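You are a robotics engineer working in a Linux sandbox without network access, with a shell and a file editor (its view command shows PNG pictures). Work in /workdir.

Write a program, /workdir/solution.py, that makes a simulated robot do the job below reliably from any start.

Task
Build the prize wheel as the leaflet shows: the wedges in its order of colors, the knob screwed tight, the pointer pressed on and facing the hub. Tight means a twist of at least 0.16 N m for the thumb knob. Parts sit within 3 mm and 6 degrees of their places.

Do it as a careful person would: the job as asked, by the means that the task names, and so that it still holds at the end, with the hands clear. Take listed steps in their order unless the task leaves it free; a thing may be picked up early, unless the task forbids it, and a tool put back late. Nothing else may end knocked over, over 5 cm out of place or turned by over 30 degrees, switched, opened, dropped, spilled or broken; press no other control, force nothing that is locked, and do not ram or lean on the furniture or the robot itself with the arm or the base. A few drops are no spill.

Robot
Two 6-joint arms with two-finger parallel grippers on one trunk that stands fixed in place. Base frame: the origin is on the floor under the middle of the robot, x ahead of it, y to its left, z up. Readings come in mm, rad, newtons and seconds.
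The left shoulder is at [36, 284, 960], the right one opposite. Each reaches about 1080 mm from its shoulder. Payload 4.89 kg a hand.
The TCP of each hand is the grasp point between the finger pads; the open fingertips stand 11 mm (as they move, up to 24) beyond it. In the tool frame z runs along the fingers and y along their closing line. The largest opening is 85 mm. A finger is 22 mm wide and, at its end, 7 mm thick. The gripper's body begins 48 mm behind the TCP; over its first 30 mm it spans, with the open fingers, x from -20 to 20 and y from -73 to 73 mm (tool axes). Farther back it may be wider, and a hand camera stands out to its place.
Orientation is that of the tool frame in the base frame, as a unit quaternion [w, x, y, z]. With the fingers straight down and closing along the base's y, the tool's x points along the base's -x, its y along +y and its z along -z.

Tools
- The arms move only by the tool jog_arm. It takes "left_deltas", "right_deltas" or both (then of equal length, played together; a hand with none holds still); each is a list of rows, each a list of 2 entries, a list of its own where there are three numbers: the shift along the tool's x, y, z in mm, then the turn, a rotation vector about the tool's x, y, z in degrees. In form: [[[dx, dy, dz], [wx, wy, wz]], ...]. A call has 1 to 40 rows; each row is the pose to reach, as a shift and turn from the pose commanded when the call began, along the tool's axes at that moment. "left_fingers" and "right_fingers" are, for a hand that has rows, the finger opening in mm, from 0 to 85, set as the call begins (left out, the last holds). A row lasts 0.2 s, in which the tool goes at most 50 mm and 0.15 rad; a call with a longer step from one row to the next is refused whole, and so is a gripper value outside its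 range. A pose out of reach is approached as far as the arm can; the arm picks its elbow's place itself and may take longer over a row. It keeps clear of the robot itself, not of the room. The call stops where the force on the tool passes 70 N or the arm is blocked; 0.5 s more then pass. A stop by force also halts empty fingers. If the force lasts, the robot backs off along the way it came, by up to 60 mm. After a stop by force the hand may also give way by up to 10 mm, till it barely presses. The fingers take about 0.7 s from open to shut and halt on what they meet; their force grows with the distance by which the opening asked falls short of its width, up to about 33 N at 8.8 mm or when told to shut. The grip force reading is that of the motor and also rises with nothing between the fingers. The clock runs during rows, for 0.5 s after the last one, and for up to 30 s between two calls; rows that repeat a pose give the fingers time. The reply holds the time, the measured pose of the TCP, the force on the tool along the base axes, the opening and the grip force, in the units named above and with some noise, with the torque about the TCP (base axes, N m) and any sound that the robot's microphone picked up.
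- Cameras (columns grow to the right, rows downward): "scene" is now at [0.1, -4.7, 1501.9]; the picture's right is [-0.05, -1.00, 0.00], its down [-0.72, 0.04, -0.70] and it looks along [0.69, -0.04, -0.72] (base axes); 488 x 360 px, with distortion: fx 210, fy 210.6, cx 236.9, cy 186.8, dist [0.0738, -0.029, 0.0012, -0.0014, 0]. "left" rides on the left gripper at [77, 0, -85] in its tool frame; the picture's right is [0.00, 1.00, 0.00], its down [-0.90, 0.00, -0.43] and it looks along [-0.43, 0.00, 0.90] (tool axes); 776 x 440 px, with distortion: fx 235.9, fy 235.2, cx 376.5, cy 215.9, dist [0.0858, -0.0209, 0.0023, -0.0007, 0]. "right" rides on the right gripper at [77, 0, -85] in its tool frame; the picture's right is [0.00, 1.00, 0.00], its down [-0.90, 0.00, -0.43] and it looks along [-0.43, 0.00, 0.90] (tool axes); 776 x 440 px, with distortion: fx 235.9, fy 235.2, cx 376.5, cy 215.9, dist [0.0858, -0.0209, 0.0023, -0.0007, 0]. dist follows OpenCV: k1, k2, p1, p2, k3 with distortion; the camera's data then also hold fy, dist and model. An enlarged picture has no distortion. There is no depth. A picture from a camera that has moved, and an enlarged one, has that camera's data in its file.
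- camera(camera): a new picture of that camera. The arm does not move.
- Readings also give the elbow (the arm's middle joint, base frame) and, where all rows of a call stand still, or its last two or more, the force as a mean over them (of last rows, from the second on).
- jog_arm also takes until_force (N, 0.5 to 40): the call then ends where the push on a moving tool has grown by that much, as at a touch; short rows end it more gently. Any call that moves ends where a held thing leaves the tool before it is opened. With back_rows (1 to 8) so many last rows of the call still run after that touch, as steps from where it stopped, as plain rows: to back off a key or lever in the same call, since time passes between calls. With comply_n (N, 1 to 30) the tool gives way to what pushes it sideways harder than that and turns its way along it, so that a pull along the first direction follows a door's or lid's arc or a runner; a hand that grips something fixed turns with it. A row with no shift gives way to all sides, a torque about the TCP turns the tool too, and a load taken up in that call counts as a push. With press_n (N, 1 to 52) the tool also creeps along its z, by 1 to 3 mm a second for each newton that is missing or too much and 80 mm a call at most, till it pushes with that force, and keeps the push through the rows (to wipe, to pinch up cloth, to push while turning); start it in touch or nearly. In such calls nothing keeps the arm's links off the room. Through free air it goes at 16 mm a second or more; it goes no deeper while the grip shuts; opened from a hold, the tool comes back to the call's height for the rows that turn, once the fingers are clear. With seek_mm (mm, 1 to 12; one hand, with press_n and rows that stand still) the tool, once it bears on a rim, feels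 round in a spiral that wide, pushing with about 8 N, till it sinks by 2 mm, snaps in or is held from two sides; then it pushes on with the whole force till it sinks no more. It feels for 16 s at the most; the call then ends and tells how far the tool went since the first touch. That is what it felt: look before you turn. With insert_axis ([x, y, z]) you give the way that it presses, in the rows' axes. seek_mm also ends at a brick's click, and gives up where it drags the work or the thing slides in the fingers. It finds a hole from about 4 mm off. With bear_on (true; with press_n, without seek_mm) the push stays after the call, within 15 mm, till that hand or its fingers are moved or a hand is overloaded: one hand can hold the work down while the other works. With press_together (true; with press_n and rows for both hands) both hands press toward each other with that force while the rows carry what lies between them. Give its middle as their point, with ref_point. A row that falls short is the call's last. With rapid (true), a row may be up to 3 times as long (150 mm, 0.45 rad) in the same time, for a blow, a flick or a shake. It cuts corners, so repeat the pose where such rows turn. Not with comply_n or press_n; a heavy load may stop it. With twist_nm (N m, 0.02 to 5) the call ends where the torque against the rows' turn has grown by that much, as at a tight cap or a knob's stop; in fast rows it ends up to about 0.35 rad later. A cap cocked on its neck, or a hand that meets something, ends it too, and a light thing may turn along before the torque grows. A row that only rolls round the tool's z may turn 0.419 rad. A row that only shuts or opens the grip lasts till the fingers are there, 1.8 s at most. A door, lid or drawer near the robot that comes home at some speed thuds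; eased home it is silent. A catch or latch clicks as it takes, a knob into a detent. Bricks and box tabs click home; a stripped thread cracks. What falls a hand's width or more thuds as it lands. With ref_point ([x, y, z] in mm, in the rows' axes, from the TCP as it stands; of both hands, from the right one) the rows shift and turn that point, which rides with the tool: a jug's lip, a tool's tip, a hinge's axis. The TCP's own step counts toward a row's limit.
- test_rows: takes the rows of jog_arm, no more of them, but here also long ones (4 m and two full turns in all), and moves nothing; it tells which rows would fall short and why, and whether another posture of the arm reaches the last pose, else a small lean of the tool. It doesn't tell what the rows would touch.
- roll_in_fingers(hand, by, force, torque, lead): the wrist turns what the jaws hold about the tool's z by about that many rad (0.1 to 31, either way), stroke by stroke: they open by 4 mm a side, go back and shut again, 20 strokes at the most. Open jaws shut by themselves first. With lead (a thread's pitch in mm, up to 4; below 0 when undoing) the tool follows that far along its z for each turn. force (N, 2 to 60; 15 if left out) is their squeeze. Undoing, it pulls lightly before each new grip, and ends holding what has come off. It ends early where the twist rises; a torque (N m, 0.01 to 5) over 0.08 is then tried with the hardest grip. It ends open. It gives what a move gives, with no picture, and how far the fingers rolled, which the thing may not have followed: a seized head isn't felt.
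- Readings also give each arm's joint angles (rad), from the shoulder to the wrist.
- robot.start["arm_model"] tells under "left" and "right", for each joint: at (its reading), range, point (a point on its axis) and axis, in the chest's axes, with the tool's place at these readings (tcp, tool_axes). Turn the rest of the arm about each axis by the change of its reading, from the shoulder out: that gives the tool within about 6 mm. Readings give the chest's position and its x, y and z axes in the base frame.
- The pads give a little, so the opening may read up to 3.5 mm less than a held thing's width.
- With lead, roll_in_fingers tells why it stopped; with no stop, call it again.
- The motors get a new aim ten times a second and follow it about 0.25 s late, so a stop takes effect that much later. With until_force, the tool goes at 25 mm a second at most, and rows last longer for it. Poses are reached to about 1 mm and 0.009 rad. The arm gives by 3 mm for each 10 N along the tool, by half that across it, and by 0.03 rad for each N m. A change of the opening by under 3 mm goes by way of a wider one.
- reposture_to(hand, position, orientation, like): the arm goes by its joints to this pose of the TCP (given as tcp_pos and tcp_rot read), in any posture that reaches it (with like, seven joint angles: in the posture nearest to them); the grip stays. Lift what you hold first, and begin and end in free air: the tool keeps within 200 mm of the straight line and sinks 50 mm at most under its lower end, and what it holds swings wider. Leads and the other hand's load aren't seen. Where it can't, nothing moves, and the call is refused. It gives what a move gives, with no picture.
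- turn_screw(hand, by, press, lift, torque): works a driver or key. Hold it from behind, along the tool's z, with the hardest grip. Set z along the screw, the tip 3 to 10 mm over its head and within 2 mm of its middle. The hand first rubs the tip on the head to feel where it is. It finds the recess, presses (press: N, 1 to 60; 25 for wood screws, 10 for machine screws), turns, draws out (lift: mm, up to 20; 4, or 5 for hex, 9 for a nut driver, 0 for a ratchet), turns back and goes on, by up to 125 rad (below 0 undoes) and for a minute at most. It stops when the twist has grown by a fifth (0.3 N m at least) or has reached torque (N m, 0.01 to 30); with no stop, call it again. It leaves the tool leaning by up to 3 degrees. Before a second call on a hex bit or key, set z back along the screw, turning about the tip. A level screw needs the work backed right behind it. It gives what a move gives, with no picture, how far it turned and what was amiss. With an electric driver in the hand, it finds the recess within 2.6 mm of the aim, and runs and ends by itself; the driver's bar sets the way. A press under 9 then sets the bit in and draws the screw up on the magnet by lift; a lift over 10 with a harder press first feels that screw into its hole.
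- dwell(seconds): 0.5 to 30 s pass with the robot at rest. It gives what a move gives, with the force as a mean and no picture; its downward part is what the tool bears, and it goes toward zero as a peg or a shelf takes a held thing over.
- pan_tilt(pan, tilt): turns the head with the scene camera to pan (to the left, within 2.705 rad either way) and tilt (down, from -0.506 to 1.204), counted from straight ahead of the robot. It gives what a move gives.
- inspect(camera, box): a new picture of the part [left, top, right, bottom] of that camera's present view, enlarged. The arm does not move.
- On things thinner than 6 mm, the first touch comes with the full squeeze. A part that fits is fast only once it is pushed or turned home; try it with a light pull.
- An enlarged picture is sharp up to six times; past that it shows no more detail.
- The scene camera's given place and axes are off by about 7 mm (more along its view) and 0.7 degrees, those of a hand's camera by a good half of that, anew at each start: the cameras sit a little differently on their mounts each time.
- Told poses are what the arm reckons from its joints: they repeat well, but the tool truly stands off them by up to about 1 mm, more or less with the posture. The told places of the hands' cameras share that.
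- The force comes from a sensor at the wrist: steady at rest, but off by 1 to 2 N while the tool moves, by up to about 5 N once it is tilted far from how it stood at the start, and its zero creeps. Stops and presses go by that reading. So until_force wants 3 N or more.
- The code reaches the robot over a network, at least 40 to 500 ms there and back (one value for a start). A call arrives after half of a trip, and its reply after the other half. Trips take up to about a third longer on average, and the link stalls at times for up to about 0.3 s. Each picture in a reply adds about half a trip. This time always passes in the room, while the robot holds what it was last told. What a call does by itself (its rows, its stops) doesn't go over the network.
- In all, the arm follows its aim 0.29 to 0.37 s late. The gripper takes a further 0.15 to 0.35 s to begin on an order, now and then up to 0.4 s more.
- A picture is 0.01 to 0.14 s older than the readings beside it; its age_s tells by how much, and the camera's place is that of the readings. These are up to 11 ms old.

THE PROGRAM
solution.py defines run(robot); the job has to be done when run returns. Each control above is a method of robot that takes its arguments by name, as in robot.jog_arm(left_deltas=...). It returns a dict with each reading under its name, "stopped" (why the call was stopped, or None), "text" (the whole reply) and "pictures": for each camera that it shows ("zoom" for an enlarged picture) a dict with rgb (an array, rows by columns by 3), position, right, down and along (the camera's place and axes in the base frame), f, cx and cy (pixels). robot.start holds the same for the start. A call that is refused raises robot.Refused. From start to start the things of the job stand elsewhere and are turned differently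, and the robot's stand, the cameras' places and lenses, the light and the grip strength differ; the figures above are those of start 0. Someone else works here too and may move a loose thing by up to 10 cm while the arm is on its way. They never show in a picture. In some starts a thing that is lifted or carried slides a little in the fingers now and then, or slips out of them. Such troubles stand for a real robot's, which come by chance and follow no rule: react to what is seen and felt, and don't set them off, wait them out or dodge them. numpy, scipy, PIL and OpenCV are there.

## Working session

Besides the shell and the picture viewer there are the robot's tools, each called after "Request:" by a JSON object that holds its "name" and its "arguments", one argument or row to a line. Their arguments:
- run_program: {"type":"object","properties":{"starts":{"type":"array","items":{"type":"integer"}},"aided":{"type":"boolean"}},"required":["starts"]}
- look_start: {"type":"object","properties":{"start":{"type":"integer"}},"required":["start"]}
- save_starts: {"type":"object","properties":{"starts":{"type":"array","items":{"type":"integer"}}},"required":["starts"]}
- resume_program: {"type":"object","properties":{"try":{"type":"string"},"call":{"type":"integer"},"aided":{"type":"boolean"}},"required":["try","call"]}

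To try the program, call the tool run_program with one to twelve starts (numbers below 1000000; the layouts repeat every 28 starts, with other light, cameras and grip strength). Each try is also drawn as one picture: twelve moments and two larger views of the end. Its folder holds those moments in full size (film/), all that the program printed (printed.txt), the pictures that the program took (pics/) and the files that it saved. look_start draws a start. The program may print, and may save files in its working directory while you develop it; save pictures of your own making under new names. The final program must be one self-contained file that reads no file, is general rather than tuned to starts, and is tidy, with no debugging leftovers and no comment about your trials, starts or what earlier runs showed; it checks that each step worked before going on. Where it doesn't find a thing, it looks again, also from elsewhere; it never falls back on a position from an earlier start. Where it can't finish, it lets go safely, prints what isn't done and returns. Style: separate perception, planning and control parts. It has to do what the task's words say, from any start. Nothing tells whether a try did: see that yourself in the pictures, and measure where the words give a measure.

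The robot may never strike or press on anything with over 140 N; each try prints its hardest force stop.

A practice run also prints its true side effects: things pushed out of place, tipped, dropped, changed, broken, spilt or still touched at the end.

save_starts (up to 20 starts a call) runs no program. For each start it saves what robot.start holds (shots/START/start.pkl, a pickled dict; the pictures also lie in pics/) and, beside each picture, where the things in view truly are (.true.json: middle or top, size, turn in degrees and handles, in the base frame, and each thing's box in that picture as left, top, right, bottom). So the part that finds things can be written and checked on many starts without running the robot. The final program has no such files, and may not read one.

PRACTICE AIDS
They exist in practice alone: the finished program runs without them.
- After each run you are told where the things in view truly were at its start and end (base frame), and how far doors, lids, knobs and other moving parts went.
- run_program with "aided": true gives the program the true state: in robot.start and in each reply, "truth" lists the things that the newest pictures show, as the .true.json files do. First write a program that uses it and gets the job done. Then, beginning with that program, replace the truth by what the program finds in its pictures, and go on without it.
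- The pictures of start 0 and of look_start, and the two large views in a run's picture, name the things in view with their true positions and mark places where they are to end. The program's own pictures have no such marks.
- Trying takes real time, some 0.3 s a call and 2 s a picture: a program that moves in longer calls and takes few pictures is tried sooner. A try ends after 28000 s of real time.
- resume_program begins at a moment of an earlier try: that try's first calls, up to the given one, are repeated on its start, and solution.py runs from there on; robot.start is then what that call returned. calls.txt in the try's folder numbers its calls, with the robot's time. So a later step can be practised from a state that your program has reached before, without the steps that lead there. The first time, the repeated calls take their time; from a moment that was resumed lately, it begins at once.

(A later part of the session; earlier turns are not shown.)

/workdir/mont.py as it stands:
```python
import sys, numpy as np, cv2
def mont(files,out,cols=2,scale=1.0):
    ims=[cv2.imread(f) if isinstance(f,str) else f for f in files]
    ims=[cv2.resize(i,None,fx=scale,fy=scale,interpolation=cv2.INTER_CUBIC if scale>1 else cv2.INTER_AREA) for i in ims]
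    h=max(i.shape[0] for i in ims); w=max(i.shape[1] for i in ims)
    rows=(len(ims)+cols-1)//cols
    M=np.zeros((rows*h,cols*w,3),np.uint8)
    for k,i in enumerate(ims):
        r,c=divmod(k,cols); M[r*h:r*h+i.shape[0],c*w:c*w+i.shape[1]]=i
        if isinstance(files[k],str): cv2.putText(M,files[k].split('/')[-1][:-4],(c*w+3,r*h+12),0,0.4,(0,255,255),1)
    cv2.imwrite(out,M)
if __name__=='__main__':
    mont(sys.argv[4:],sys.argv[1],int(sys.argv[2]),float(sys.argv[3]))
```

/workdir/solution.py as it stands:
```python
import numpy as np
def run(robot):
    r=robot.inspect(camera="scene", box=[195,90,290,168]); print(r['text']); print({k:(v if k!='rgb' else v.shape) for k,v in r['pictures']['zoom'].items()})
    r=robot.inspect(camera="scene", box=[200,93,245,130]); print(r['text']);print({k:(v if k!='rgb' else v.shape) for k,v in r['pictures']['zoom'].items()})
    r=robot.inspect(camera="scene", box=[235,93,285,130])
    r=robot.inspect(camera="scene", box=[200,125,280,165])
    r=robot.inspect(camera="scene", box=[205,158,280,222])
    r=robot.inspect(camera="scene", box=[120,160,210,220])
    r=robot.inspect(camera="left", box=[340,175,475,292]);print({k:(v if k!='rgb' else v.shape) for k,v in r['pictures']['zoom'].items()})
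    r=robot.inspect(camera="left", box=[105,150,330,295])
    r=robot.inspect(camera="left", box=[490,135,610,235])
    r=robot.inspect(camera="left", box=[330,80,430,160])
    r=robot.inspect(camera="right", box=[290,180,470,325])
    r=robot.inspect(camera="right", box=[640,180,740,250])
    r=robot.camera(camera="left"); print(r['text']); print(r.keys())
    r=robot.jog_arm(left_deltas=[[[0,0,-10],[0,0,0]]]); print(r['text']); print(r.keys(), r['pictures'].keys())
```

View /workdir/pics/a.png

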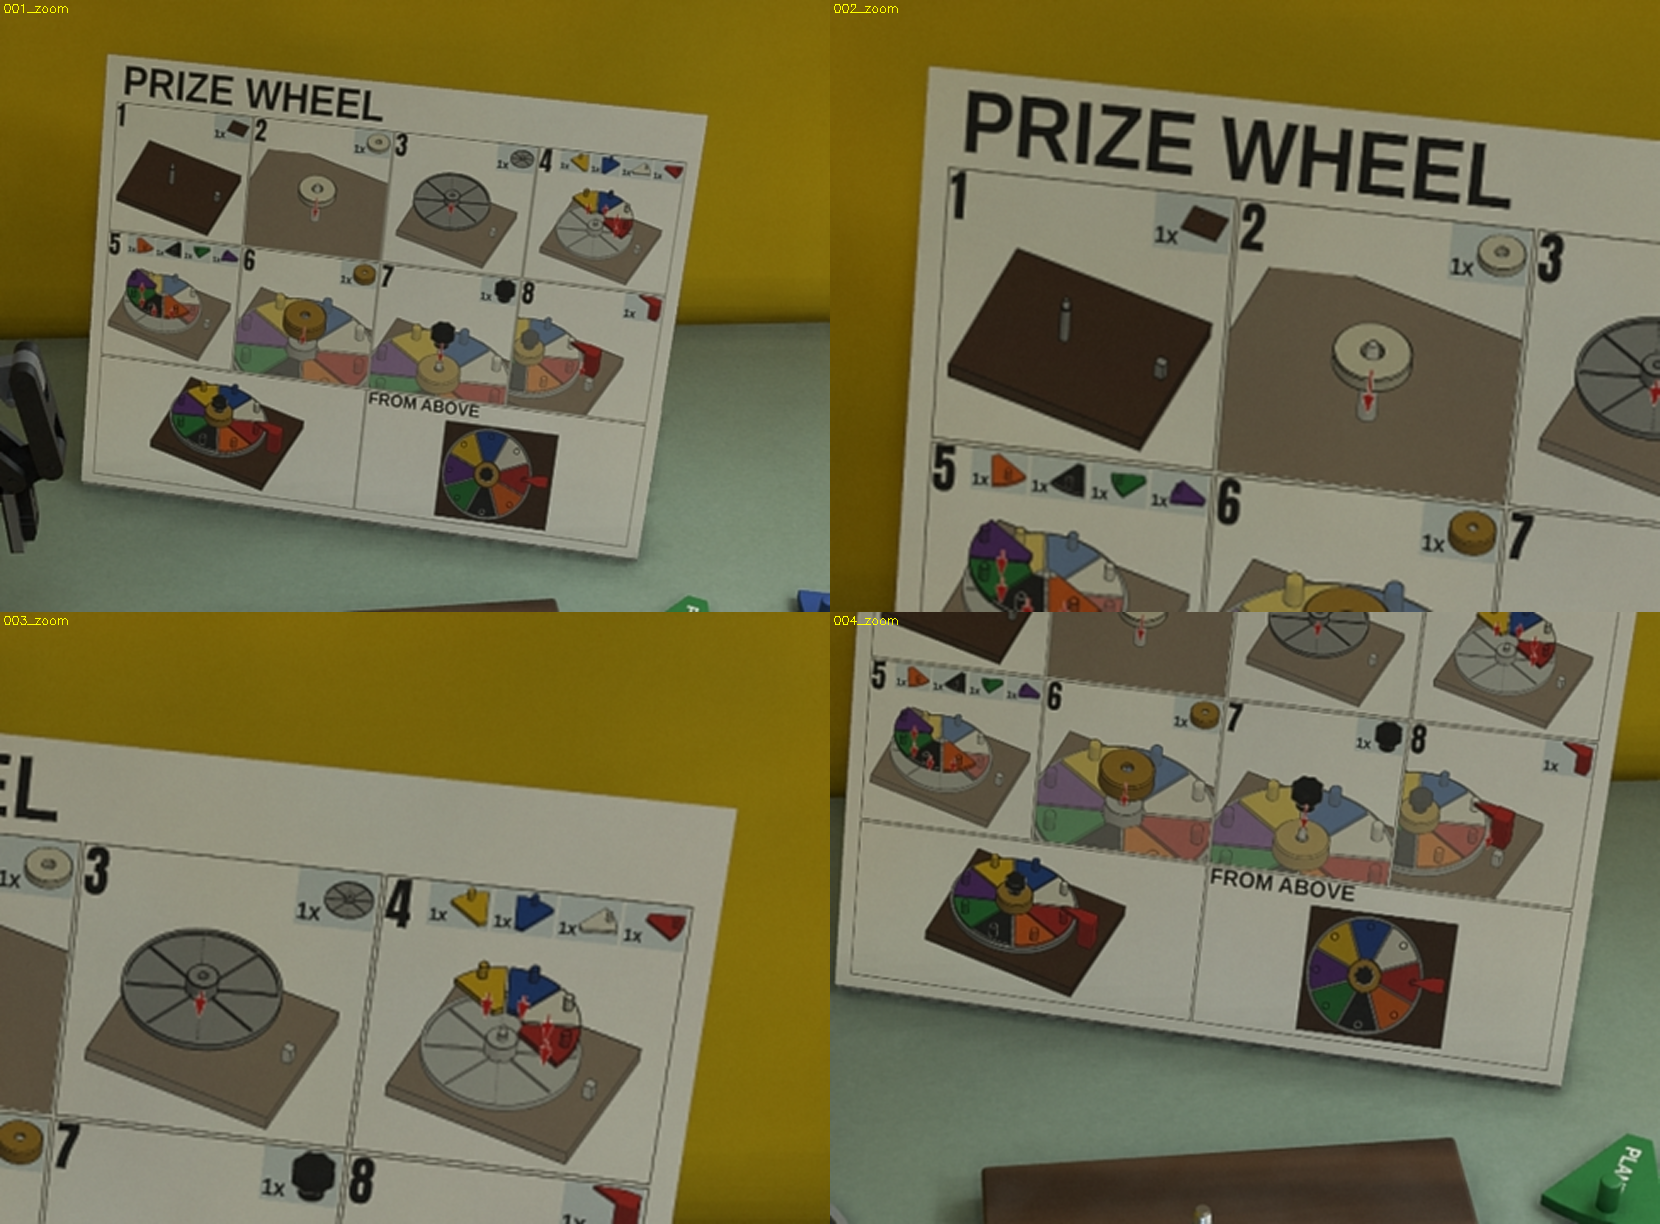

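View /workdir/pics/b.png

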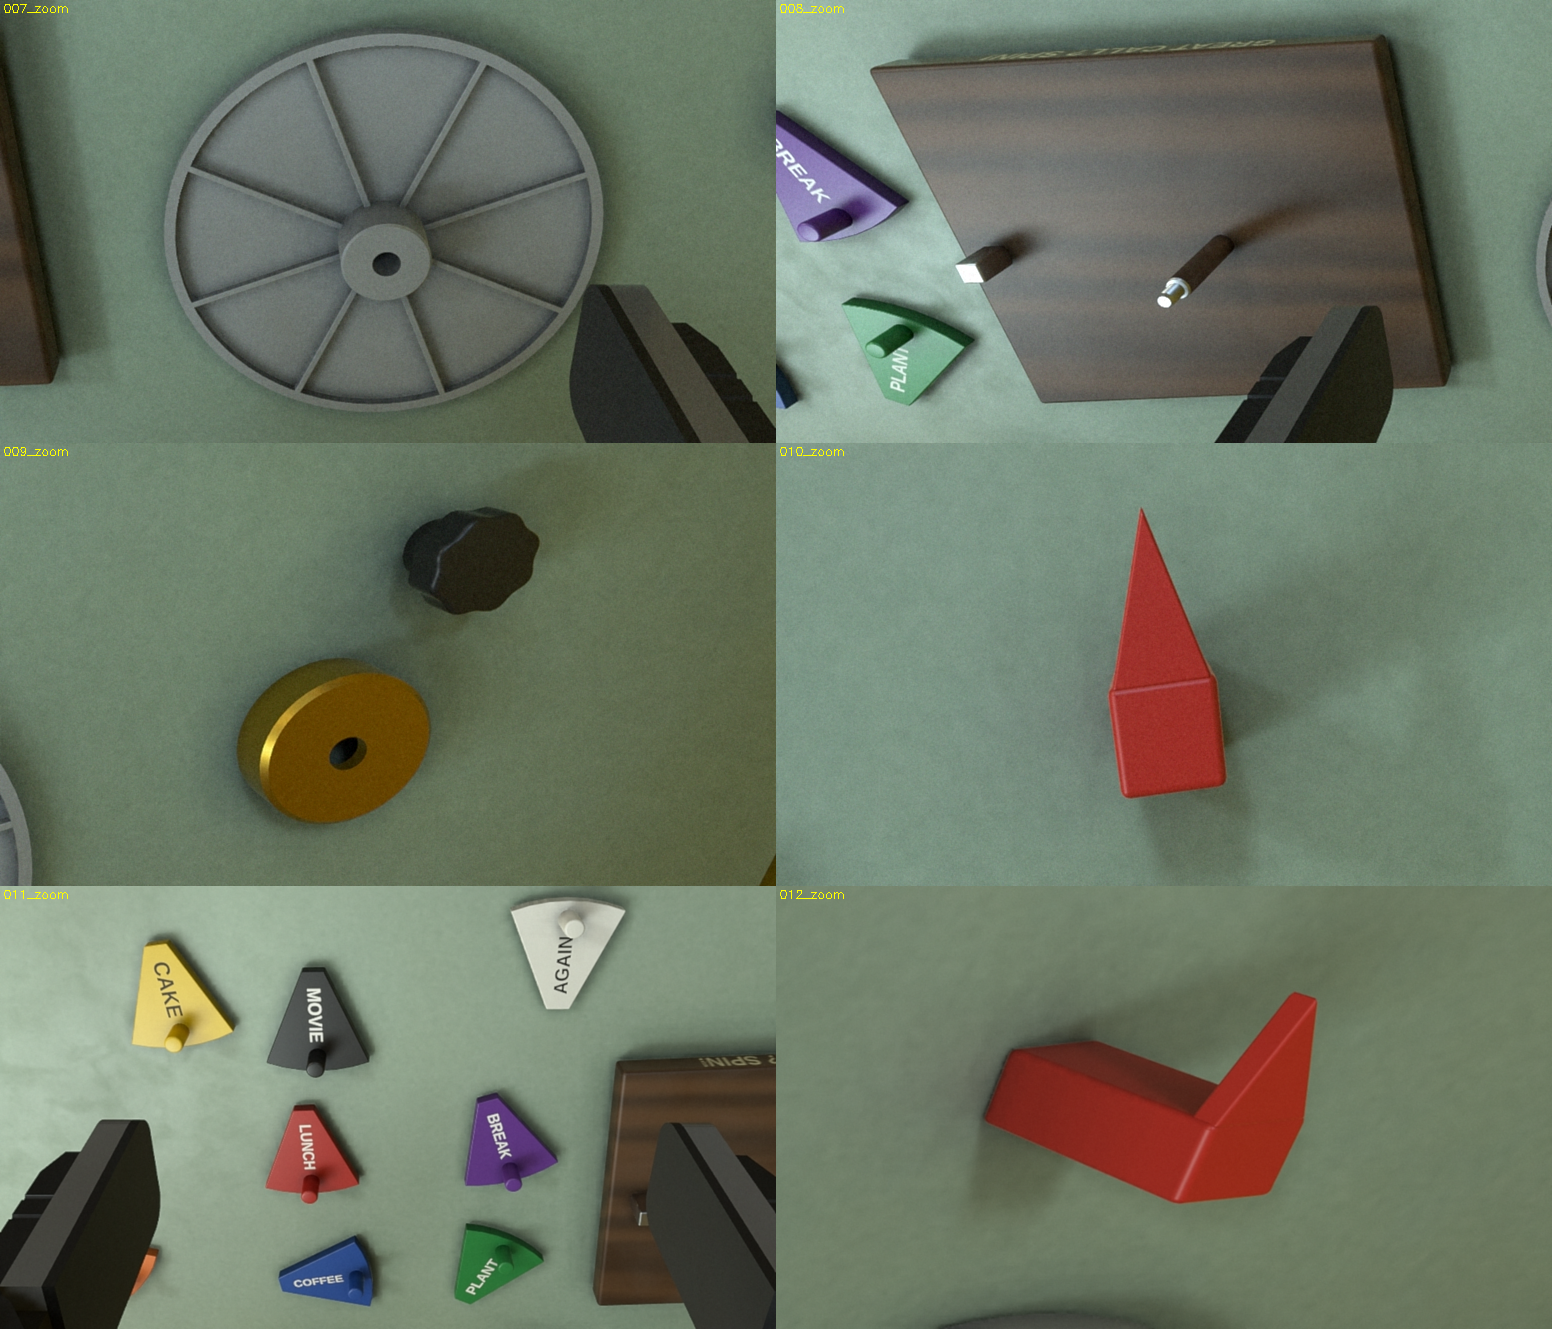

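View /workdir/pics/c.png

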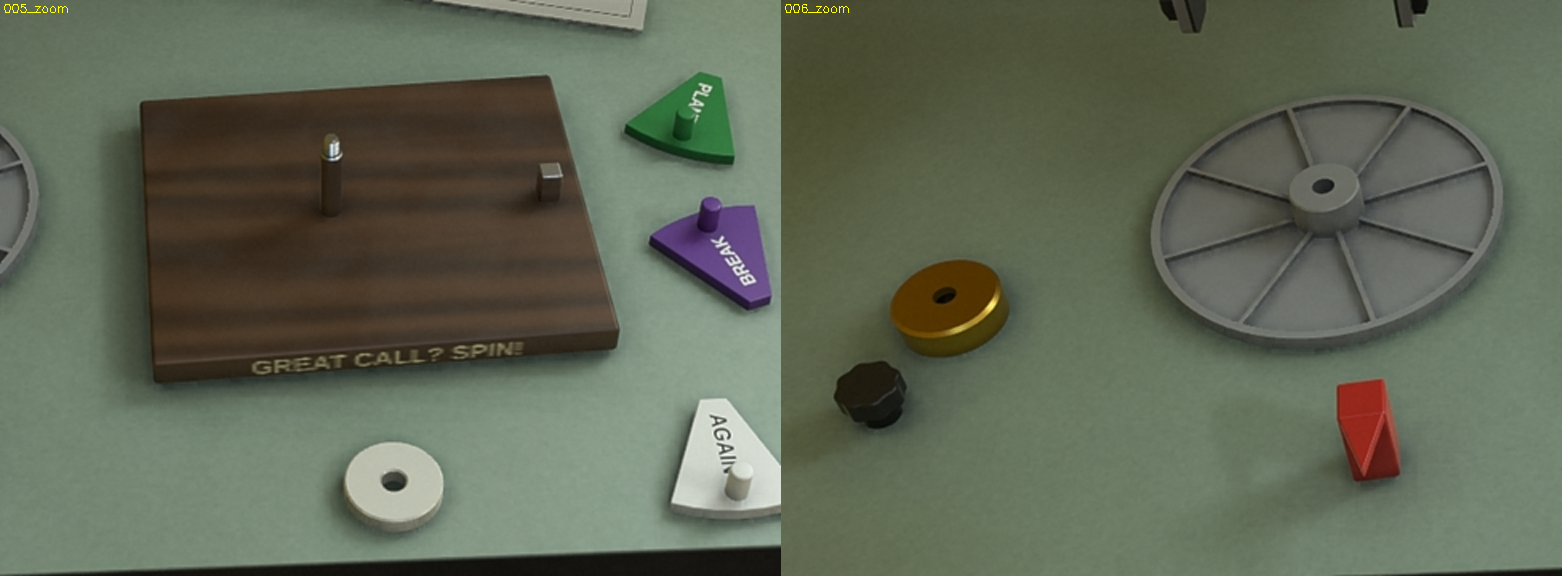

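```bash
cd /workdir; cat > truth.py <<'E'
import json,glob
def truth(s):
    T={}
    for c in ('scene','left','right'):
        for t in json.load(open(f'/workdir/shots/{s}/pics/000_{c}.true.json'))['things']:
            T[t['name']]=t
    return T
E
python3 -c "
from truth import *
import pickle
for s in range(28):
    T=truth(s); d=pickle.load(open(f'shots/{s}/start.pkl','rb'))
    print(s,len(T),'z',T['wheel stand']['foot_top_z'],' '.join('%s(%d,%d,%d)'%(n.split()[1][:4],*T[n]['centre'][:2],T[n]['yaw']) for n in T if 'wedge' not in n), 'W x',min(T[n]['centre'][0] for n in T if 'wedge' in n),max(T[n]['centre'][0] for n in T if 'wedge' in n),'y',min(T[n]['centre'][1] for n in T if 'wedge' in n),max(T[n]['centre'][1] for n in T if 'wedge' in n))
print({(n,tuple(t['size']),t['tilt']) for s in range(28) for n,t in truth(s).items()})
"
python3 - <<'E'
import sys; sys.path.insert(0,'/workdir')
import pickle,cv2
from mont import mont
ims=[]
for s in range(28):
    d=pickle.load(open(f'/workdir/shots/{s}/start.pkl','rb'))
    i=d['pictures']['scene']['rgb'][60:260,70:420,::-1].copy(); cv2.putText(i,str(s),(3,15),0,0.5,(0,0,255),2); ims.append(i)
mont(ims,'/workdir/pics/a.png',5,1.1)
E
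```

```text
0 14 z [740.0, 815.0] stan(756,-58,-87) coll(572,-61,168) disc(779,229,-91) cove(711,428,4) knob(644,448,-105) poin(583,182,7) W x 583.0 854.0 y -559.0 -232.0
1 14 z [740.0, 815.0] stan(745,44,-90) coll(583,224,-92) disc(809,363,106) cove(606,439,47) knob(624,520,155) poin(641,322,126) W x 553.0 960.0 y -436.0 -38.0
2 14 z [740.0, 815.0] stan(785,-79,-5) coll(703,293,-137) disc(893,219,-71) cove(696,124,56) knob(813,385,-57) poin(718,405,90) W x 673.0 1059.0 y -619.0 -169.0
3 14 z [740.0, 815.0] stan(887,-89,-89) coll(712,-48,-92) disc(887,185,-74) cove(697,37,179) knob(813,386,42) poin(695,158,146) W x 698.0 1038.0 y -540.0 -140.0
4 14 z [740.0, 815.0] stan(797,14,-91) coll(630,48,5) disc(895,308,104) cove(690,309,93) knob(676,397,-11) poin(730,527,-155) W x 669.0 915.0 y -425.0 -172.0
5 14 z [740.0, 815.0] stan(793,-12,2) coll(600,-90,-9) disc(814,283,7) cove(631,208,8) knob(573,57,-26) poin(645,416,-103) W x 602.0 983.0 y -521.0 -175.0
6 14 z [740.0, 815.0] stan(879,120,92) coll(708,102,0) disc(880,380,-80) cove(863,563,-35) knob(708,394,156) poin(781,543,-91) W x 688.0 1030.0 y -347.0 0.0
7 14 z [740.0, 815.0] stan(863,-47,-88) coll(702,-64,-32) disc(882,223,-75) cove(685,84,3) knob(919,387,45) poin(691,318,-169) W x 694.0 1051.0 y -531.0 -252.0
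8 14 z [740.0, 815.0] stan(867,48,-89) coll(735,276,31) disc(903,325,95) cove(688,95,147) knob(872,486,90) poin(664,294,68) W x 678.0 972.0 y -465.0 -69.0
9 14 z [740.0, 815.0] stan(900,60,-90) coll(713,145,158) disc(950,344,-160) cove(760,382,23) knob(827,550,19) poin(753,246,57) W x 712.0 1099.0 y -484.0 -132.0
10 14 z [740.0, 815.0] stan(867,14,-90) coll(725,255,36) disc(893,300,-93) cove(724,362,128) knob(717,152,-26) poin(722,537,-71) W x 672.0 1095.0 y -466.0 -42.0
11 14 z [740.0, 815.0] stan(900,84,-178) coll(833,386,0) disc(988,337,1) cove(846,-82,38) knob(781,532,166) poin(806,278,-107) W x 738.0 1090.0 y -454.0 -87.0
12 14 z [740.0, 815.0] stan(805,-57,-91) coll(652,-288,-29) disc(821,272,-84) cove(647,182,-88) knob(631,63,25) poin(643,277,21) W x 612.0 894.0 y -582.0 -97.0
13 14 z [740.0, 815.0] stan(803,-53,-93) coll(638,8,156) disc(824,267,-84) cove(649,154,154) knob(661,391,-58) poin(638,323,-139) W x 605.0 893.0 y -519.0 -131.0
14 14 z [740.0, 815.0] stan(877,51,-85) coll(698,163,178) disc(877,330,-81) cove(884,539,-74) knob(692,434,14) poin(694,497,28) W x 671.0 968.0 y -411.0 21.0
15 14 z [740.0, 815.0] stan(824,102,-87) coll(643,160,-151) disc(860,372,-15) cove(632,332,-75) knob(700,615,-85) poin(687,468,85) W x 647.0 906.0 y -409.0 -85.0
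16 14 z [740.0, 815.0] stan(805,-18,172) coll(953,162,-152) disc(875,327,91) cove(703,272,-120) knob(689,539,-9) poin(796,515,-24) W x 694.0 1040.0 y -468.0 -195.0
17 14 z [740.0, 815.0] stan(897,-81,180) coll(794,87,-119) disc(921,268,-169) cove(705,-60,-93) knob(905,113,98) poin(767,176,112) W x 688.0 991.0 y -554.0 -169.0
18 14 z [740.0, 815.0] stan(867,88,1) coll(732,240,-90) disc(895,347,-86) cove(735,335,-79) knob(691,115,-176) poin(857,517,-24) W x 692.0 1000.0 y -492.0 -92.0
19 14 z [740.0, 815.0] stan(739,117,-87) coll(674,-70,-91) disc(797,408,-80) cove(589,512,27) knob(562,353,61) poin(760,611,-59) W x 579.0 922.0 y -325.0 -65.0
20 14 z [740.0, 815.0] stan(878,-86,88) coll(751,304,-27) disc(985,238,-97) cove(728,201,26) knob(668,369,151) poin(848,400,-91) W x 688.0 983.0 y -614.0 -189.0
21 14 z [740.0, 815.0] stan(805,-33,-88) coll(627,229,117) disc(781,228,-178) cove(632,446,114) knob(635,319,173) poin(811,453,-153) W x 640.0 964.0 y -568.0 -217.0
22 14 z [740.0, 815.0] stan(850,166,-91) coll(658,42,77) disc(877,420,-83) cove(638,192,40) knob(622,526,89) poin(656,342,-147) W x 637.0 916.0 y -388.0 -48.0
23 14 z [740.0, 815.0] stan(846,125,-96) coll(732,344,-95) disc(929,454,-158) cove(738,511,-106) knob(714,620,-81) poin(846,636,-155) W x 696.0 991.0 y -389.0 -70.0
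24 14 z [740.0, 815.0] stan(844,126,-93) coll(690,303,89) disc(917,415,72) cove(725,408,-52) knob(692,185,40) poin(753,537,80) W x 708.0 1002.0 y -376.0 -82.0
25 14 z [740.0, 815.0] stan(834,-23,-7) coll(640,113,-96) disc(906,354,-150) cove(635,320,92) knob(698,189,117) poin(678,464,34) W x 630.0 966.0 y -510.0 0.0
26 14 z [740.0, 815.0] stan(839,1,-101) coll(767,232,81) disc(938,276,-81) cove(918,499,94) knob(705,208,177) poin(753,442,24) W x 737.0 1073.0 y -484.0 -160.0
27 14 z [740.0, 815.0] stan(865,72,-7) coll(748,564,-155) disc(981,445,171) cove(756,334,4) knob(794,441,32) poin(948,276,-160) W x 749.0 1078.0 y -413.0 -123.0
{('red wedge', (72.0, 69.0, 26.0), 0), ('yellow wedge', (72.0, 69.0, 26.0), 0), ('green wedge', (72.0, 69.0, 26.0), 0), ('thumb knob', (32.0, 32.0, 26.0), 0), ('blue wedge', (72.0, 69.0, 26.0), 0), ('black wedge', (72.0, 69.0, 26.0), 0), ('ribbed disc', (200.0, 200.0, 28.0), 0), ('orange wedge', (72.0, 69.0, 26.0), 0), ('purple wedge', (72.0, 69.0, 26.0), 0), ('arrow pointer', (58.0, 24.0, 52.0), 0), ('white wedge', (72.0, 69.0, 26.0), 0), ('hub cover', (58.0, 58.0, 18.0), 0), ('glide collar', (50.0, 50.0, 10.0), 0), ('wheel stand', (250.0, 210.0, 76.0), 0)}
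```

View /workdir/pics/a.png

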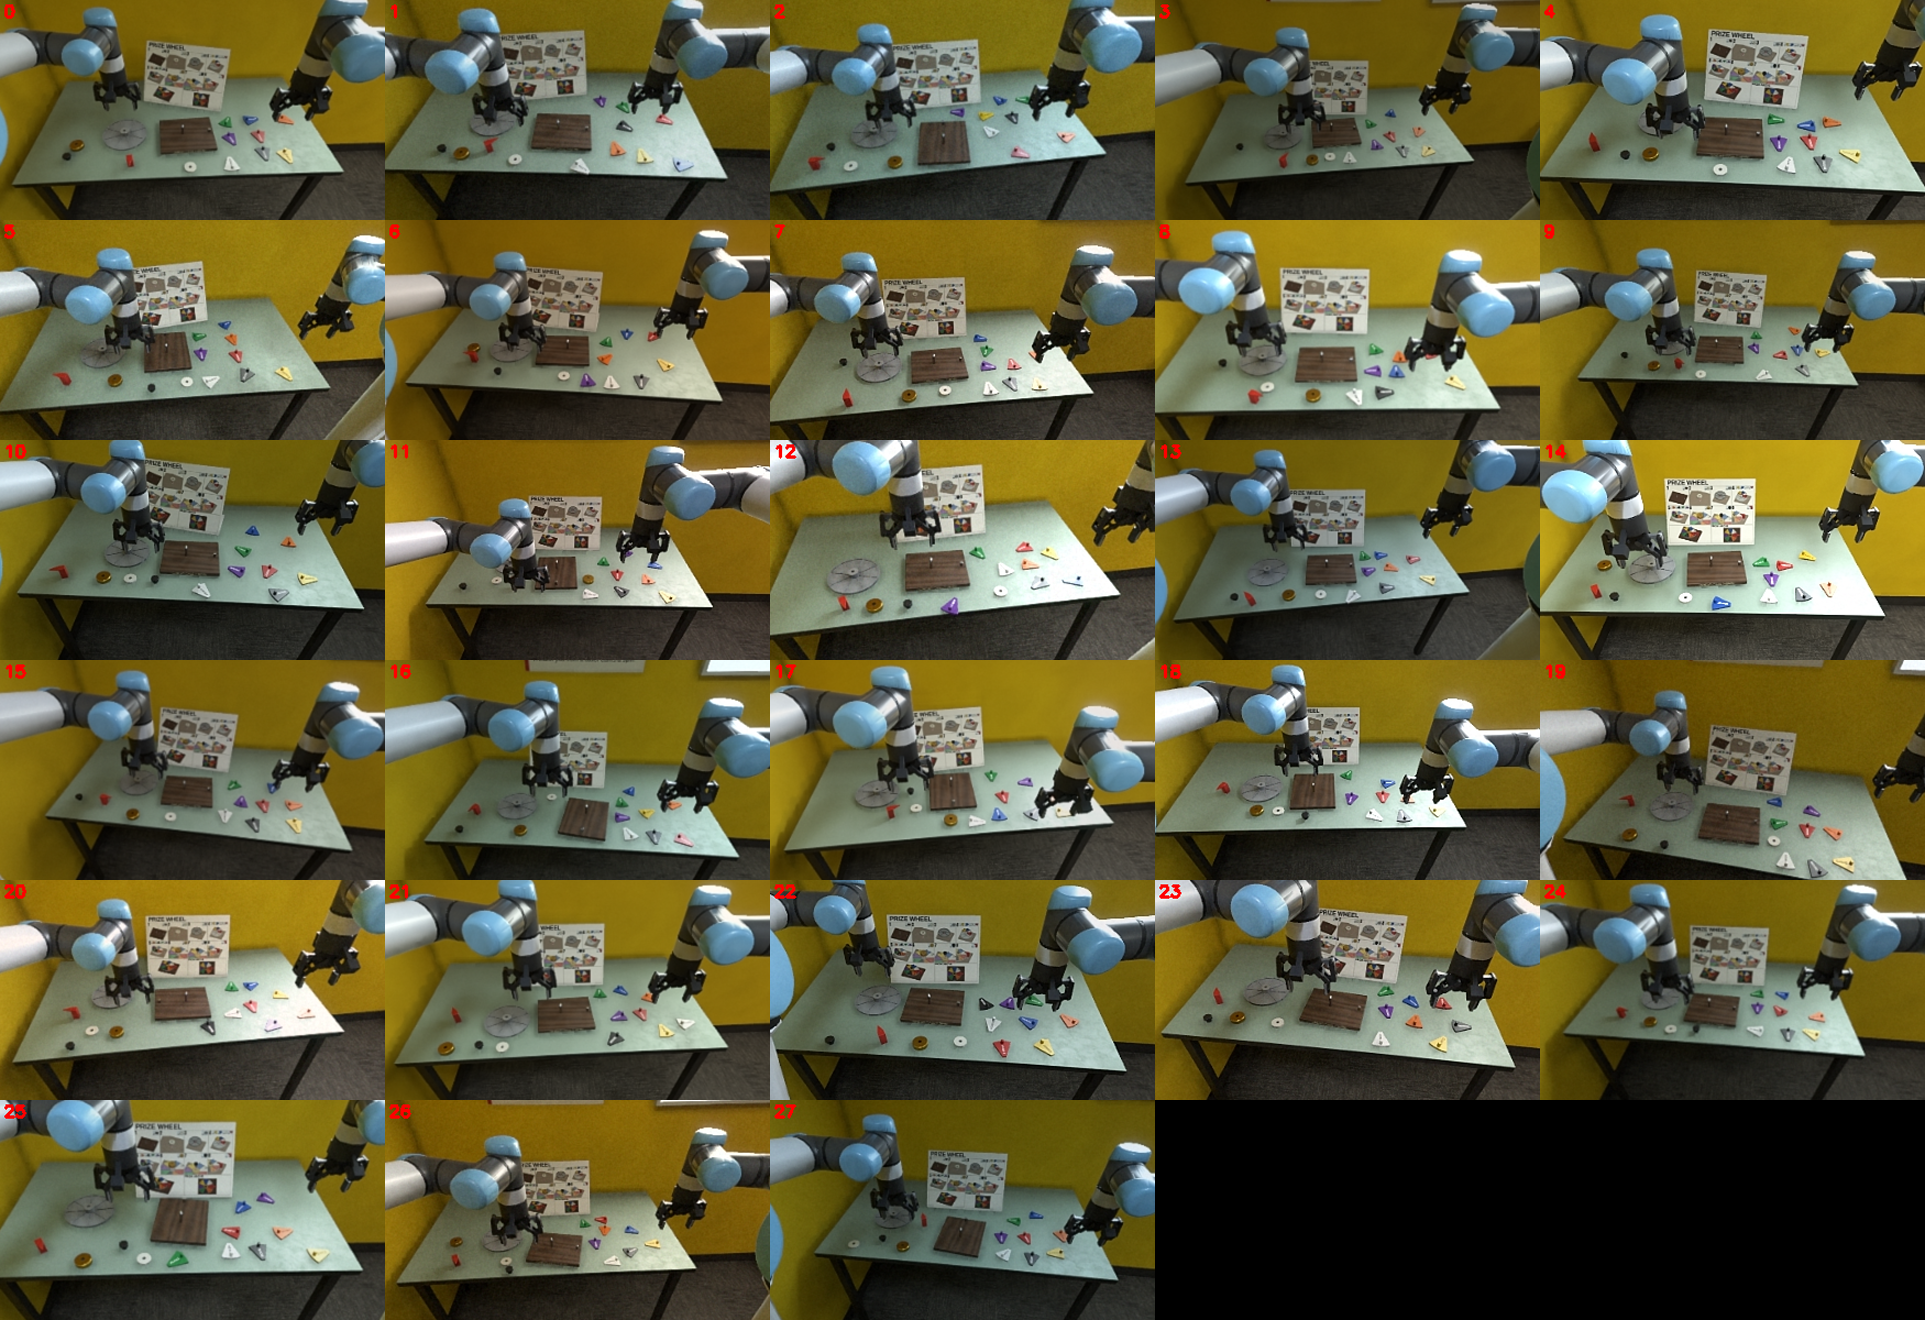

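Request:
{"name": "save_starts", "arguments": {
  "starts": [28,37,39,45,1017]
}}

```text
shots/28: start.pkl, pics/000_scene.true.json, pics/000_right.true.json, pics/000_left.true.json
shots/37: start.pkl, pics/000_scene.true.json, pics/000_right.true.json, pics/000_left.true.json
shots/39: start.pkl, pics/000_scene.true.json, pics/000_right.true.json, pics/000_left.true.json
shots/45: start.pkl, pics/000_scene.true.json, pics/000_right.true.json, pics/000_left.true.json
shots/1017: start.pkl, pics/000_scene.true.json, pics/000_right.true.json, pics/000_left.true.json
```

```bash
cd /workdir; cat > reach.py <<'E'
from truth import *
import numpy as np
def need(p,z,side,lim=808):
    b=np.array([60,420*side]); r=np.sqrt(np.sum((np.array(p)-b)**2)-134**2)
    for t in range(0,70):
        a=np.radians(t)
        h=r-242*np.sin(a)-100*np.cos(a); v=z+242*np.cos(a)-100*np.sin(a)-960
        if np.hypot(h,v)<lim: return t
    return 99
for s in list(range(28))+[28,37,39,45,1017]:
    T=truth(s); st=T['wheel stand']; y=np.radians(st['yaw']); u=np.array([np.cos(y),np.sin(y)]); c=np.array(st['centre'][:2])
    ax=c-20*u; po=c+105*u
    w=[]
    for n,t in T.items():
        if 'wedge' in n:
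            y=np.radians(t['yaw']); w.append(need(np.array(t['centre'][:2])+20*np.array([np.cos(y),np.sin(y)]),770,-1))
    print(s,c,st['yaw'],'axle L/R',need(ax,835,1),need(ax,835,-1),'post',need(po,830,1),need(po,830,-1),'wedges',sorted(w)[-4:],'others L',[need(T[n]['centre'][:2],770,1) for n in ('glide collar','ribbed disc','hub cover','thumb knob','arrow pointer')])
E
python3 reach.py
```

```text
0 [756. -58.] -87.0 axle L/R 0 0 post 1 0 wedges [0, 0, 0, 0] others L [0, 0, 0, 0, 0]
1 [745.  44.] -90.0 axle L/R 0 0 post 0 0 wedges [0, 0, 0, 12] others L [0, 0, 0, 0, 0]
2 [785. -79.] -5.0 axle L/R 0 0 post 16 0 wedges [0, 9, 17, 17] others L [0, 0, 0, 0, 0]
3 [887. -89.] -89.0 axle L/R 13 0 post 33 0 wedges [0, 0, 0, 11] others L [0, 0, 0, 0, 0]
4 [797.  14.] -91.0 axle L/R 0 0 post 0 0 wedges [0, 0, 0, 0] others L [0, 0, 0, 0, 0]
5 [793. -12.] 2.0 axle L/R 0 0 post 8 6 wedges [0, 0, 0, 0] others L [0, 0, 0, 0, 0]
6 [879. 120.] 92.0 axle L/R 0 15 post 0 36 wedges [0, 8, 16, 27] others L [0, 0, 0, 0, 0]
7 [863. -47.] -88.0 axle L/R 3 0 post 20 0 wedges [0, 0, 0, 26] others L [0, 0, 0, 0, 0]
8 [867.  48.] -89.0 axle L/R 0 8 post 7 0 wedges [0, 0, 0, 3] others L [0, 0, 0, 0, 0]
9 [900.  60.] -90.0 axle L/R 0 17 post 12 3 wedges [0, 2, 23, 31] others L [0, 0, 0, 0, 0]
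10 [867.  14.] -90.0 axle L/R 0 4 post 11 0 wedges [0, 0, 4, 31] others L [0, 0, 0, 0, 0]
11 [900.  84.] -178.0 axle L/R 4 22 post 0 0 wedges [0, 1, 10, 28] others L [0, 4, 4, 0, 0]
12 [805. -57.] -91.0 axle L/R 0 0 post 8 0 wedges [0, 0, 0, 0] others L [2, 0, 0, 0, 0]
13 [803. -53.] -93.0 axle L/R 0 0 post 7 0 wedges [0, 0, 0, 0] others L [0, 0, 0, 0, 0]
14 [877.  51.] -85.0 axle L/R 0 10 post 10 0 wedges [0, 0, 0, 2] others L [0, 0, 0, 0, 0]
15 [824. 102.] -87.0 axle L/R 0 7 post 0 0 wedges [0, 0, 0, 0] others L [0, 0, 0, 0, 0]
16 [805. -18.] 172.0 axle L/R 0 0 post 0 0 wedges [0, 0, 0, 16] others L [4, 0, 0, 0, 0]
17 [897. -81.] 180.0 axle L/R 21 3 post 0 0 wedges [0, 0, 0, 11] others L [0, 0, 0, 0, 0]
18 [867.  88.] 1.0 axle L/R 0 7 post 15 39 wedges [0, 0, 0, 17] others L [0, 0, 0, 0, 0]
19 [739. 117.] -87.0 axle L/R 0 0 post 0 0 wedges [0, 0, 0, 3] others L [0, 0, 0, 0, 0]
20 [878. -86.] 88.0 axle L/R 15 0 post 1 5 wedges [0, 0, 0, 0] others L [0, 7, 0, 0, 0]
21 [805. -33.] -88.0 axle L/R 0 0 post 6 0 wedges [0, 0, 0, 3] others L [0, 0, 0, 0, 0]
22 [850. 166.] -91.0 axle L/R 0 22 post 0 4 wedges [0, 0, 0, 0] others L [0, 0, 0, 0, 0]
23 [846. 125.] -96.0 axle L/R 0 15 post 0 0 wedges [0, 0, 1, 22] others L [0, 0, 0, 0, 0]
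24 [844. 126.] -93.0 axle L/R 0 14 post 0 0 wedges [0, 0, 9, 18] others L [0, 0, 0, 0, 0]
25 [834. -23.] -7.0 axle L/R 0 0 post 20 12 wedges [0, 0, 0, 2] others L [0, 0, 0, 0, 0]
26 [839.   1.] -101.0 axle L/R 0 0 post 3 0 wedges [0, 6, 22, 29] others L [0, 0, 0, 0, 0]
27 [865.  72.] -7.0 axle L/R 0 5 post 17 32 wedges [0, 0, 16, 33] others L [0, 2, 0, 0, 0]
28 [756. -58.] -87.0 axle L/R 0 0 post 1 0 wedges [0, 0, 0, 0] others L [0, 0, 0, 0, 0]
37 [900.  60.] -90.0 axle L/R 0 17 post 12 3 wedges [0, 2, 23, 31] others L [0, 0, 0, 0, 0]
39 [900.  84.] -178.0 axle L/R 4 22 post 0 0 wedges [0, 1, 10, 28] others L [0, 4, 4, 0, 0]
45 [897. -81.] 180.0 axle L/R 21 3 post 0 0 wedges [0, 0, 0, 11] others L [0, 0, 0, 0, 0]
1017 [900.  60.] -90.0 axle L/R 0 17 post 12 3 wedges [0, 2, 23, 31] others L [0, 0, 0, 0, 0]
```

```bash
mkdir -p /workdir/dev; cd /workdir; cat > dev/base.py <<'E'
import numpy as np, cv2, pickle, time
from scipy.spatial.transform import Rotation as Rot
def pose(p=(0,0,0),R=None):
    T=np.eye(4); T[:3,3]=p
    if R is not None: T[:3,:3]=R
    return T
def rz(d): return Rot.from_euler('z',d,degrees=True).as_matrix()
def ry(d): return Rot.from_euler('y',d,degrees=True).as_matrix()
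def rx(d): return Rot.from_euler('x',d,degrees=True).as_matrix()
DOWN=np.diag([-1.,1,-1])
def tool(p,heading=0,lean=0): return pose(p,rz(heading)@ry(-lean)@DOWN)
inv=np.linalg.inv
class Arm:
    def __init__(s,robot,side):
        s.robot=robot; s.side=side; s.r=robot.start
    def get(s,k): return s.r[f'{s.side}_{k}']
    @property
    def T(s):
        q=s.get('tcp_rot'); return pose(s.get('tcp_pos'),Rot.from_quat([*q[1:],q[0]]).as_matrix())
    def jog(s,rows,fingers=None,**kw):
        a={f'{s.side}_deltas':rows}
        if fingers is not None: a[f'{s.side}_fingers']=float(fingers)
        s.r=s.robot.jog_arm(**a,**kw)
        if s.r['stopped']: print('STOP',s.r['stopped'])
        return s.r
    def move(s,T,step=40,turn=0.13,fingers=None,hold=0,**kw):
        D=inv(s.T)@T; v=Rot.from_matrix(D[:3,:3]).as_rotvec()
        n=max(1,int(np.ceil(max(np.linalg.norm(D[:3,3])/step,np.linalg.norm(v)/turn))))
        n=min(n,40-hold)
        rows=[[(D[:3,3]*k/n).tolist(),(np.degrees(v)*k/n).tolist()] for k in range(1,n+1)]
        return s.jog(rows+rows[-1:]*hold,fingers,**kw)
    def grip(s,w): return s.jog([[[0,0,0],[0,0,0]]],w)
    def show(s,tag=''):
        extra=[l for l in s.r['text'].split('\n') if not l.startswith(('left','right','chest','head','time'))]
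        print(tag,'t',s.r['time'],s.get('tcp_pos'),s.get('tcp_rot'),'F',s.get('wrist_force'),'M',s.get('wrist_torque'),'gap',s.get('finger_gap'),s.get('grasp_force'),extra)
    def cam(s):
        C=pose([77,0,-85],np.array([[0,1,0],[-.9029,0,-.4299],[-.4299,0,.9029]]).T)
        return s.T@C
    def zoom(s,p,rad):
        P=s.robot.start['pictures'].get(s.side) or dict(f=235.9,cx=376.5,cy=215.9)
        q=(inv(s.cam())@[*p,1])[:3]; x,y=q[:2]/q[2]; k=1+.08*(x*x+y*y)
        u,v=P['cx']+P['f']*x*k,P['cy']+P['f']*y*k; h=P['f']*rad/q[2]
        return s.robot.inspect(camera=s.side,box=[int(max(0,u-h)),int(max(0,v-h)),int(min(776,u+h)),int(min(440,v+h))])
def things(r): return {t['name']:t for t in (r['truth']['things'] if isinstance(r['truth'],dict) else r['truth'])}
E
cat > dev/e1.py <<'E'
def run(robot):
    L,R=Arm(robot,'left'),Arm(robot,'right'); T=things(robot.start)
    def views(A,p,rad,specs):
        for h,d,z,lean in specs:
            off=rz(h)@np.array([d,0,0])
            A.move(tool(np.array(p)+off+[0,0,z],h,lean)); A.show(); A.zoom(p,rad)
    S=[(0,50,90,0),(90,50,90,0),(-90,50,90,0),(-60,-30,60,0),(50,-30,60,0)]
    views(L,T['ribbed disc']['centre'],115,[(0,50,130,0),(90,50,130,0),(170,50,130,0),(0,50,220,0),(-90,50,130,0),(0,20,80,0)])
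    views(L,T['ribbed disc']['centre'],35,[(0,0,50,0),(90,0,50,0)])
    views(L,T['hub cover']['centre'],40,S)
    views(L,T['thumb knob']['centre'],28,S)
    views(L,T['arrow pointer']['centre'],45,S)
    views(L,T['glide collar']['centre'],35,S)
    L.move(tool([600,-60,950]))
    views(L,T['wheel stand']['centre'],150,[(0,50,170,0),(90,50,170,0),(-90,50,170,0)])
    views(L,[755,-40,787],40,[(0,-10,70,0),(-70,-10,70,0),(60,-10,70,0)])
    views(L,[755,-40,807],18,[(0,-10,50,0)])
    views(L,[761,-165,770],25,[(0,-10,70,0),(50,-10,70,0)])
    robot.camera(camera='left')
    for g in (50,30,12,0):
        L.grip(g); L.show(); robot.camera(camera='left')
    L.move(tool([600,400,1000]),fingers=85)
    views(R,T['yellow wedge']['centre'],55,S)
    views(R,T['black wedge']['centre'],55,S[:2])
    views(R,T['white wedge']['centre'],55,S[:2])
E
cat dev/base.py dev/e1.py > solution.py
```

```text
(no output)
```

Request:
{"name": "run_program", "arguments": {
  "starts": [0],
  "aided": true
}}

```text
start 0: the program ran to its end; ended at 175 s after 103 calls; force stops 0; side effects: none; picture: runs/006_start0/film.png
truly, at the start (base frame, mm): wheel stand middle [756.0, -58.0, 778.0], turned -87.0 degrees; glide collar middle [572.0, -61.0, 745.0], turned 168.0 degrees; ribbed disc middle [779.0, 229.0, 754.0], turned -91.0 degrees; red wedge middle [733.0, -395.0, 753.0], turned 3.0 degrees; white wedge middle [583.0, -232.0, 753.0], turned -179.0 degrees; blue wedge middle [854.0, -386.0, 753.0], turned 100.0 degrees; yellow wedge middle [612.0, -478.0, 753.0], turned 8.0 degrees; purple wedge middle [722.0, -260.0, 753.0], turned 19.0 degrees; green wedge middle [844.0, -263.0, 753.0], turned 153.0 degrees; black wedge middle [630.0, -386.0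, 753.0], turned 1.0 degrees; orange wedge middle [840.0, -559.0, 753.0], turned 52.0 degrees; hub cover middle [711.0, 428.0, 749.0], turned 4.0 degrees; thumb knob middle [644.0, 448.0, 753.0], turned -105.0 degrees; arrow pointer middle [583.0, 182.0, 766.0], turned 7.0 degrees
truly, at the end (base frame, mm): wheel stand middle [756.0, -58.0, 778.0], turned -87.0 degrees; glide collar middle [572.0, -61.0, 745.0], turned 168.0 degrees; ribbed disc middle [779.0, 229.0, 754.0], turned -91.0 degrees; red wedge middle [733.0, -395.0, 753.0], turned 3.0 degrees; white wedge middle [583.0, -232.0, 753.0], turned -179.0 degrees; blue wedge middle [854.0, -386.0, 753.0], turned 100.0 degrees; yellow wedge middle [612.0, -478.0, 753.0], turned 8.0 degrees; purple wedge middle [722.0, -260.0, 753.0], turned 19.0 degrees; green wedge middle [844.0, -263.0, 753.0], turned 153.0 degrees; black wedge middle [630.0, -386.0, 753.0], turned 1.0 degrees; hub cover middle [711.0, 428.0, 749.0], turned 4.0 degrees; thumb knob middle [644.0, 448.0, 753.0], turned -105.0 degrees; arrow pointer middle [583.0, 182.0, 766.0], turned 7.0 degrees
0.7, -0.1] M [-0.11, 0.06, 0.01] gap 85.0 0.1 []
 t 106.5 [756.4, -8.4, 948.2] [0.001, 0.709, -0.705, 0.001] F [0.1, -0.1, 0.1] M [0.02, 0.0, 0.0] gap 85.0 0.0 []
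 t 109.4 [756.4, -41.4, 947.9] [0.0, 0.969, -0.249, 0.001] F [0.0, 0.7, -0.2] M [-0.09, 0.02, -0.01] gap 85.0 0.0 []
 t 114.8 [745.7, -40.3, 857.1] [-0.002, 0.002, 1.0, -0.001] F [-0.2, 0.4, 0.2] M [-0.05, -0.02, 0.02] gap 85.0 0.0 []
 t 118.0 [751.2, -30.1, 857.1] [-0.001, 0.574, 0.819, -0.001] F [0.1, -0.1, -0.1] M [-0.01, 0.02, 0.0] gap 85.0 0.1 []
 t 122.7 [750.0, -48.6, 856.3] [0.003, -0.502, 0.865, 0.001] F [-0.1, 0.6, 0.0] M [-0.08, 0.01, 0.0] gap 85.0 0.0 []
 t 125.7 [744.8, -39.8, 857.0] [0.0, 0.002, 1.0, -0.002] F [-0.3, 0.4, 0.0] M [-0.06, -0.05, 0.01] gap 85.0 0.0 []
 t 127.9 [751.4, -165.6, 840.2] [-0.001, -0.003, 1.0, 0.0] F [-0.3, 0.5, 0.5] M [-0.08, -0.03, 0.0] gap 85.0 0.1 []
 t 130.5 [754.2, -172.8, 839.1] [0.0, -0.42, 0.907, 0.0] F [0.1, 0.4, 0.3] M [-0.07, 0.02, 0.0] gap 85.0 0.0 []
 t 132.8 [754.3, -172.8, 839.3] [0.0, -0.419, 0.908, 0.0] F [-0.1, 0.6, 0.2] M [-0.1, -0.01, 0.0] gap 50.4 0.1 []
 t 134.6 [754.3, -172.8, 839.3] [0.0, -0.419, 0.908, 0.0] F [0.2, 0.4, 0.2] M [-0.08, 0.02, -0.01] gap 30.4 0.1 []
 t 136.3 [754.3, -172.8, 839.3] [0.0, -0.419, 0.908, 0.0] F [-0.2, 0.5, 0.4] M [-0.07, -0.04, 0.01] gap 12.2 0.1 []
 t 138.1 [754.3, -172.8, 839.3] [0.0, -0.419, 0.908, 0.0] F [0.0, 0.2, 0.4] M [-0.04, 0.01, 0.0] gap 0.0 24.2 []
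 t 144.9 [662.2, -478.2, 843.2] [0.0, 0.0, 1.0, 0.001] F [0.0, 0.1, 0.3] M [-0.02, -0.02, 0.01] gap 85.0 0.1 []
 t 148.7 [611.5, -427.6, 842.9] [0.0, 0.707, -0.707, 0.002] F [-0.3, -0.4, 0.4] M [0.05, -0.05, 0.0] gap 85.0 0.0 []
 t 154.8 [611.9, -527.7, 843.2] [-0.002, 0.708, 0.706, 0.0] F [0.0, -0.3, 0.4] M [0.04, 0.0, -0.01] gap 85.0 0.1 []
 t 157.0 [597.3, -452.7, 812.6] [-0.001, 0.5, 0.866, -0.003] F [-0.5, -0.2, -0.1] M [0.04, -0.08, -0.01] gap 85.0 0.1 []
 t 161.2 [592.9, -500.4, 812.6] [0.002, -0.425, 0.905, 0.0] F [-0.6, -0.1, 0.7] M [0.01, -0.08, -0.01] gap 85.0 0.1 []
 t 163.8 [680.2, -386.5, 843.4] [-0.002, 0.002, 1.0, -0.002] F [-0.7, -0.3, 0.9] M [0.05, -0.12, 0.0] gap 85.0 0.0 []
 t 167.5 [630.1, -335.6, 842.9] [0.004, -0.707, 0.708, -0.002] F [-0.4, -0.5, 0.4] M [0.07, -0.07, -0.01] gap 85.0 0.0 []
 t 171.3 [632.2, -232.7, 843.0] [-0.004, -0.002, 1.0, 0.003] F [-0.8, -0.6, 0.3] M [0.08, -0.13, -0.01] gap 85.0 0.0 []
 t 175.0 [583.9, -182.1, 843.1] [0.001, -0.706, 0.708, -0.004] F [-0.4, -0.6, 0.7] M [0.09, -0.05, 0.0] gap 85.0 0.1 []
```

```bash
cd /workdir; P=runs/006_start0/pics; ls $P/*.png | xargs -n1 basename | tr '\n' ' '; F=($(ls $P/*.png | tail -n +4)); python3 mont.py pics/a.png 4 0.6 ${F[0]} ${F[5]} ${F[6]} ${F[8]} ${F[11]} ${F[13]} ${F[16]} ${F[18]} ${F[21]} ${F[22]} ${F[23]} ${F[26]} ${F[28]} ${F[31]} ${F[34]} ${F[35]} ${F[37]} ${F[38]} ${F[40]} ${F[41]} ${F[42]} ${F[45]} ${F[47]} ${F[49]}
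```

```text
000_left.png 000_right.png 000_scene.png 002_zoom.png 005_zoom.png 007_zoom.png 010_zoom.png 012_zoom.png 015_zoom.png 017_zoom.png 020_zoom.png 022_zoom.png 025_zoom.png 028_zoom.png 030_zoom.png 033_zoom.png 035_zoom.png 038_zoom.png 040_zoom.png 043_zoom.png 045_zoom.png 048_zoom.png 051_zoom.png 054_zoom.png 056_zoom.png 059_zoom.png 061_zoom.png 064_zoom.png 066_zoom.png 068_zoom.png 071_zoom.png 074_zoom.png 077_zoom.png 079_zoom.png 082_zoom.png 084_zoom.png 087_zoom.png 089_zoom.png 091_zoom.png 094_zoom.png 095_left.png 097_left.png 099_left.png 101_left.png 104_left.png 107_zoom.png 110_zoom.png 112_zoom.png 115_zoom.png 117_zoom.png 119_zoom.png 122_zoom.png 124_zoom.png 126_zoom.png 
```

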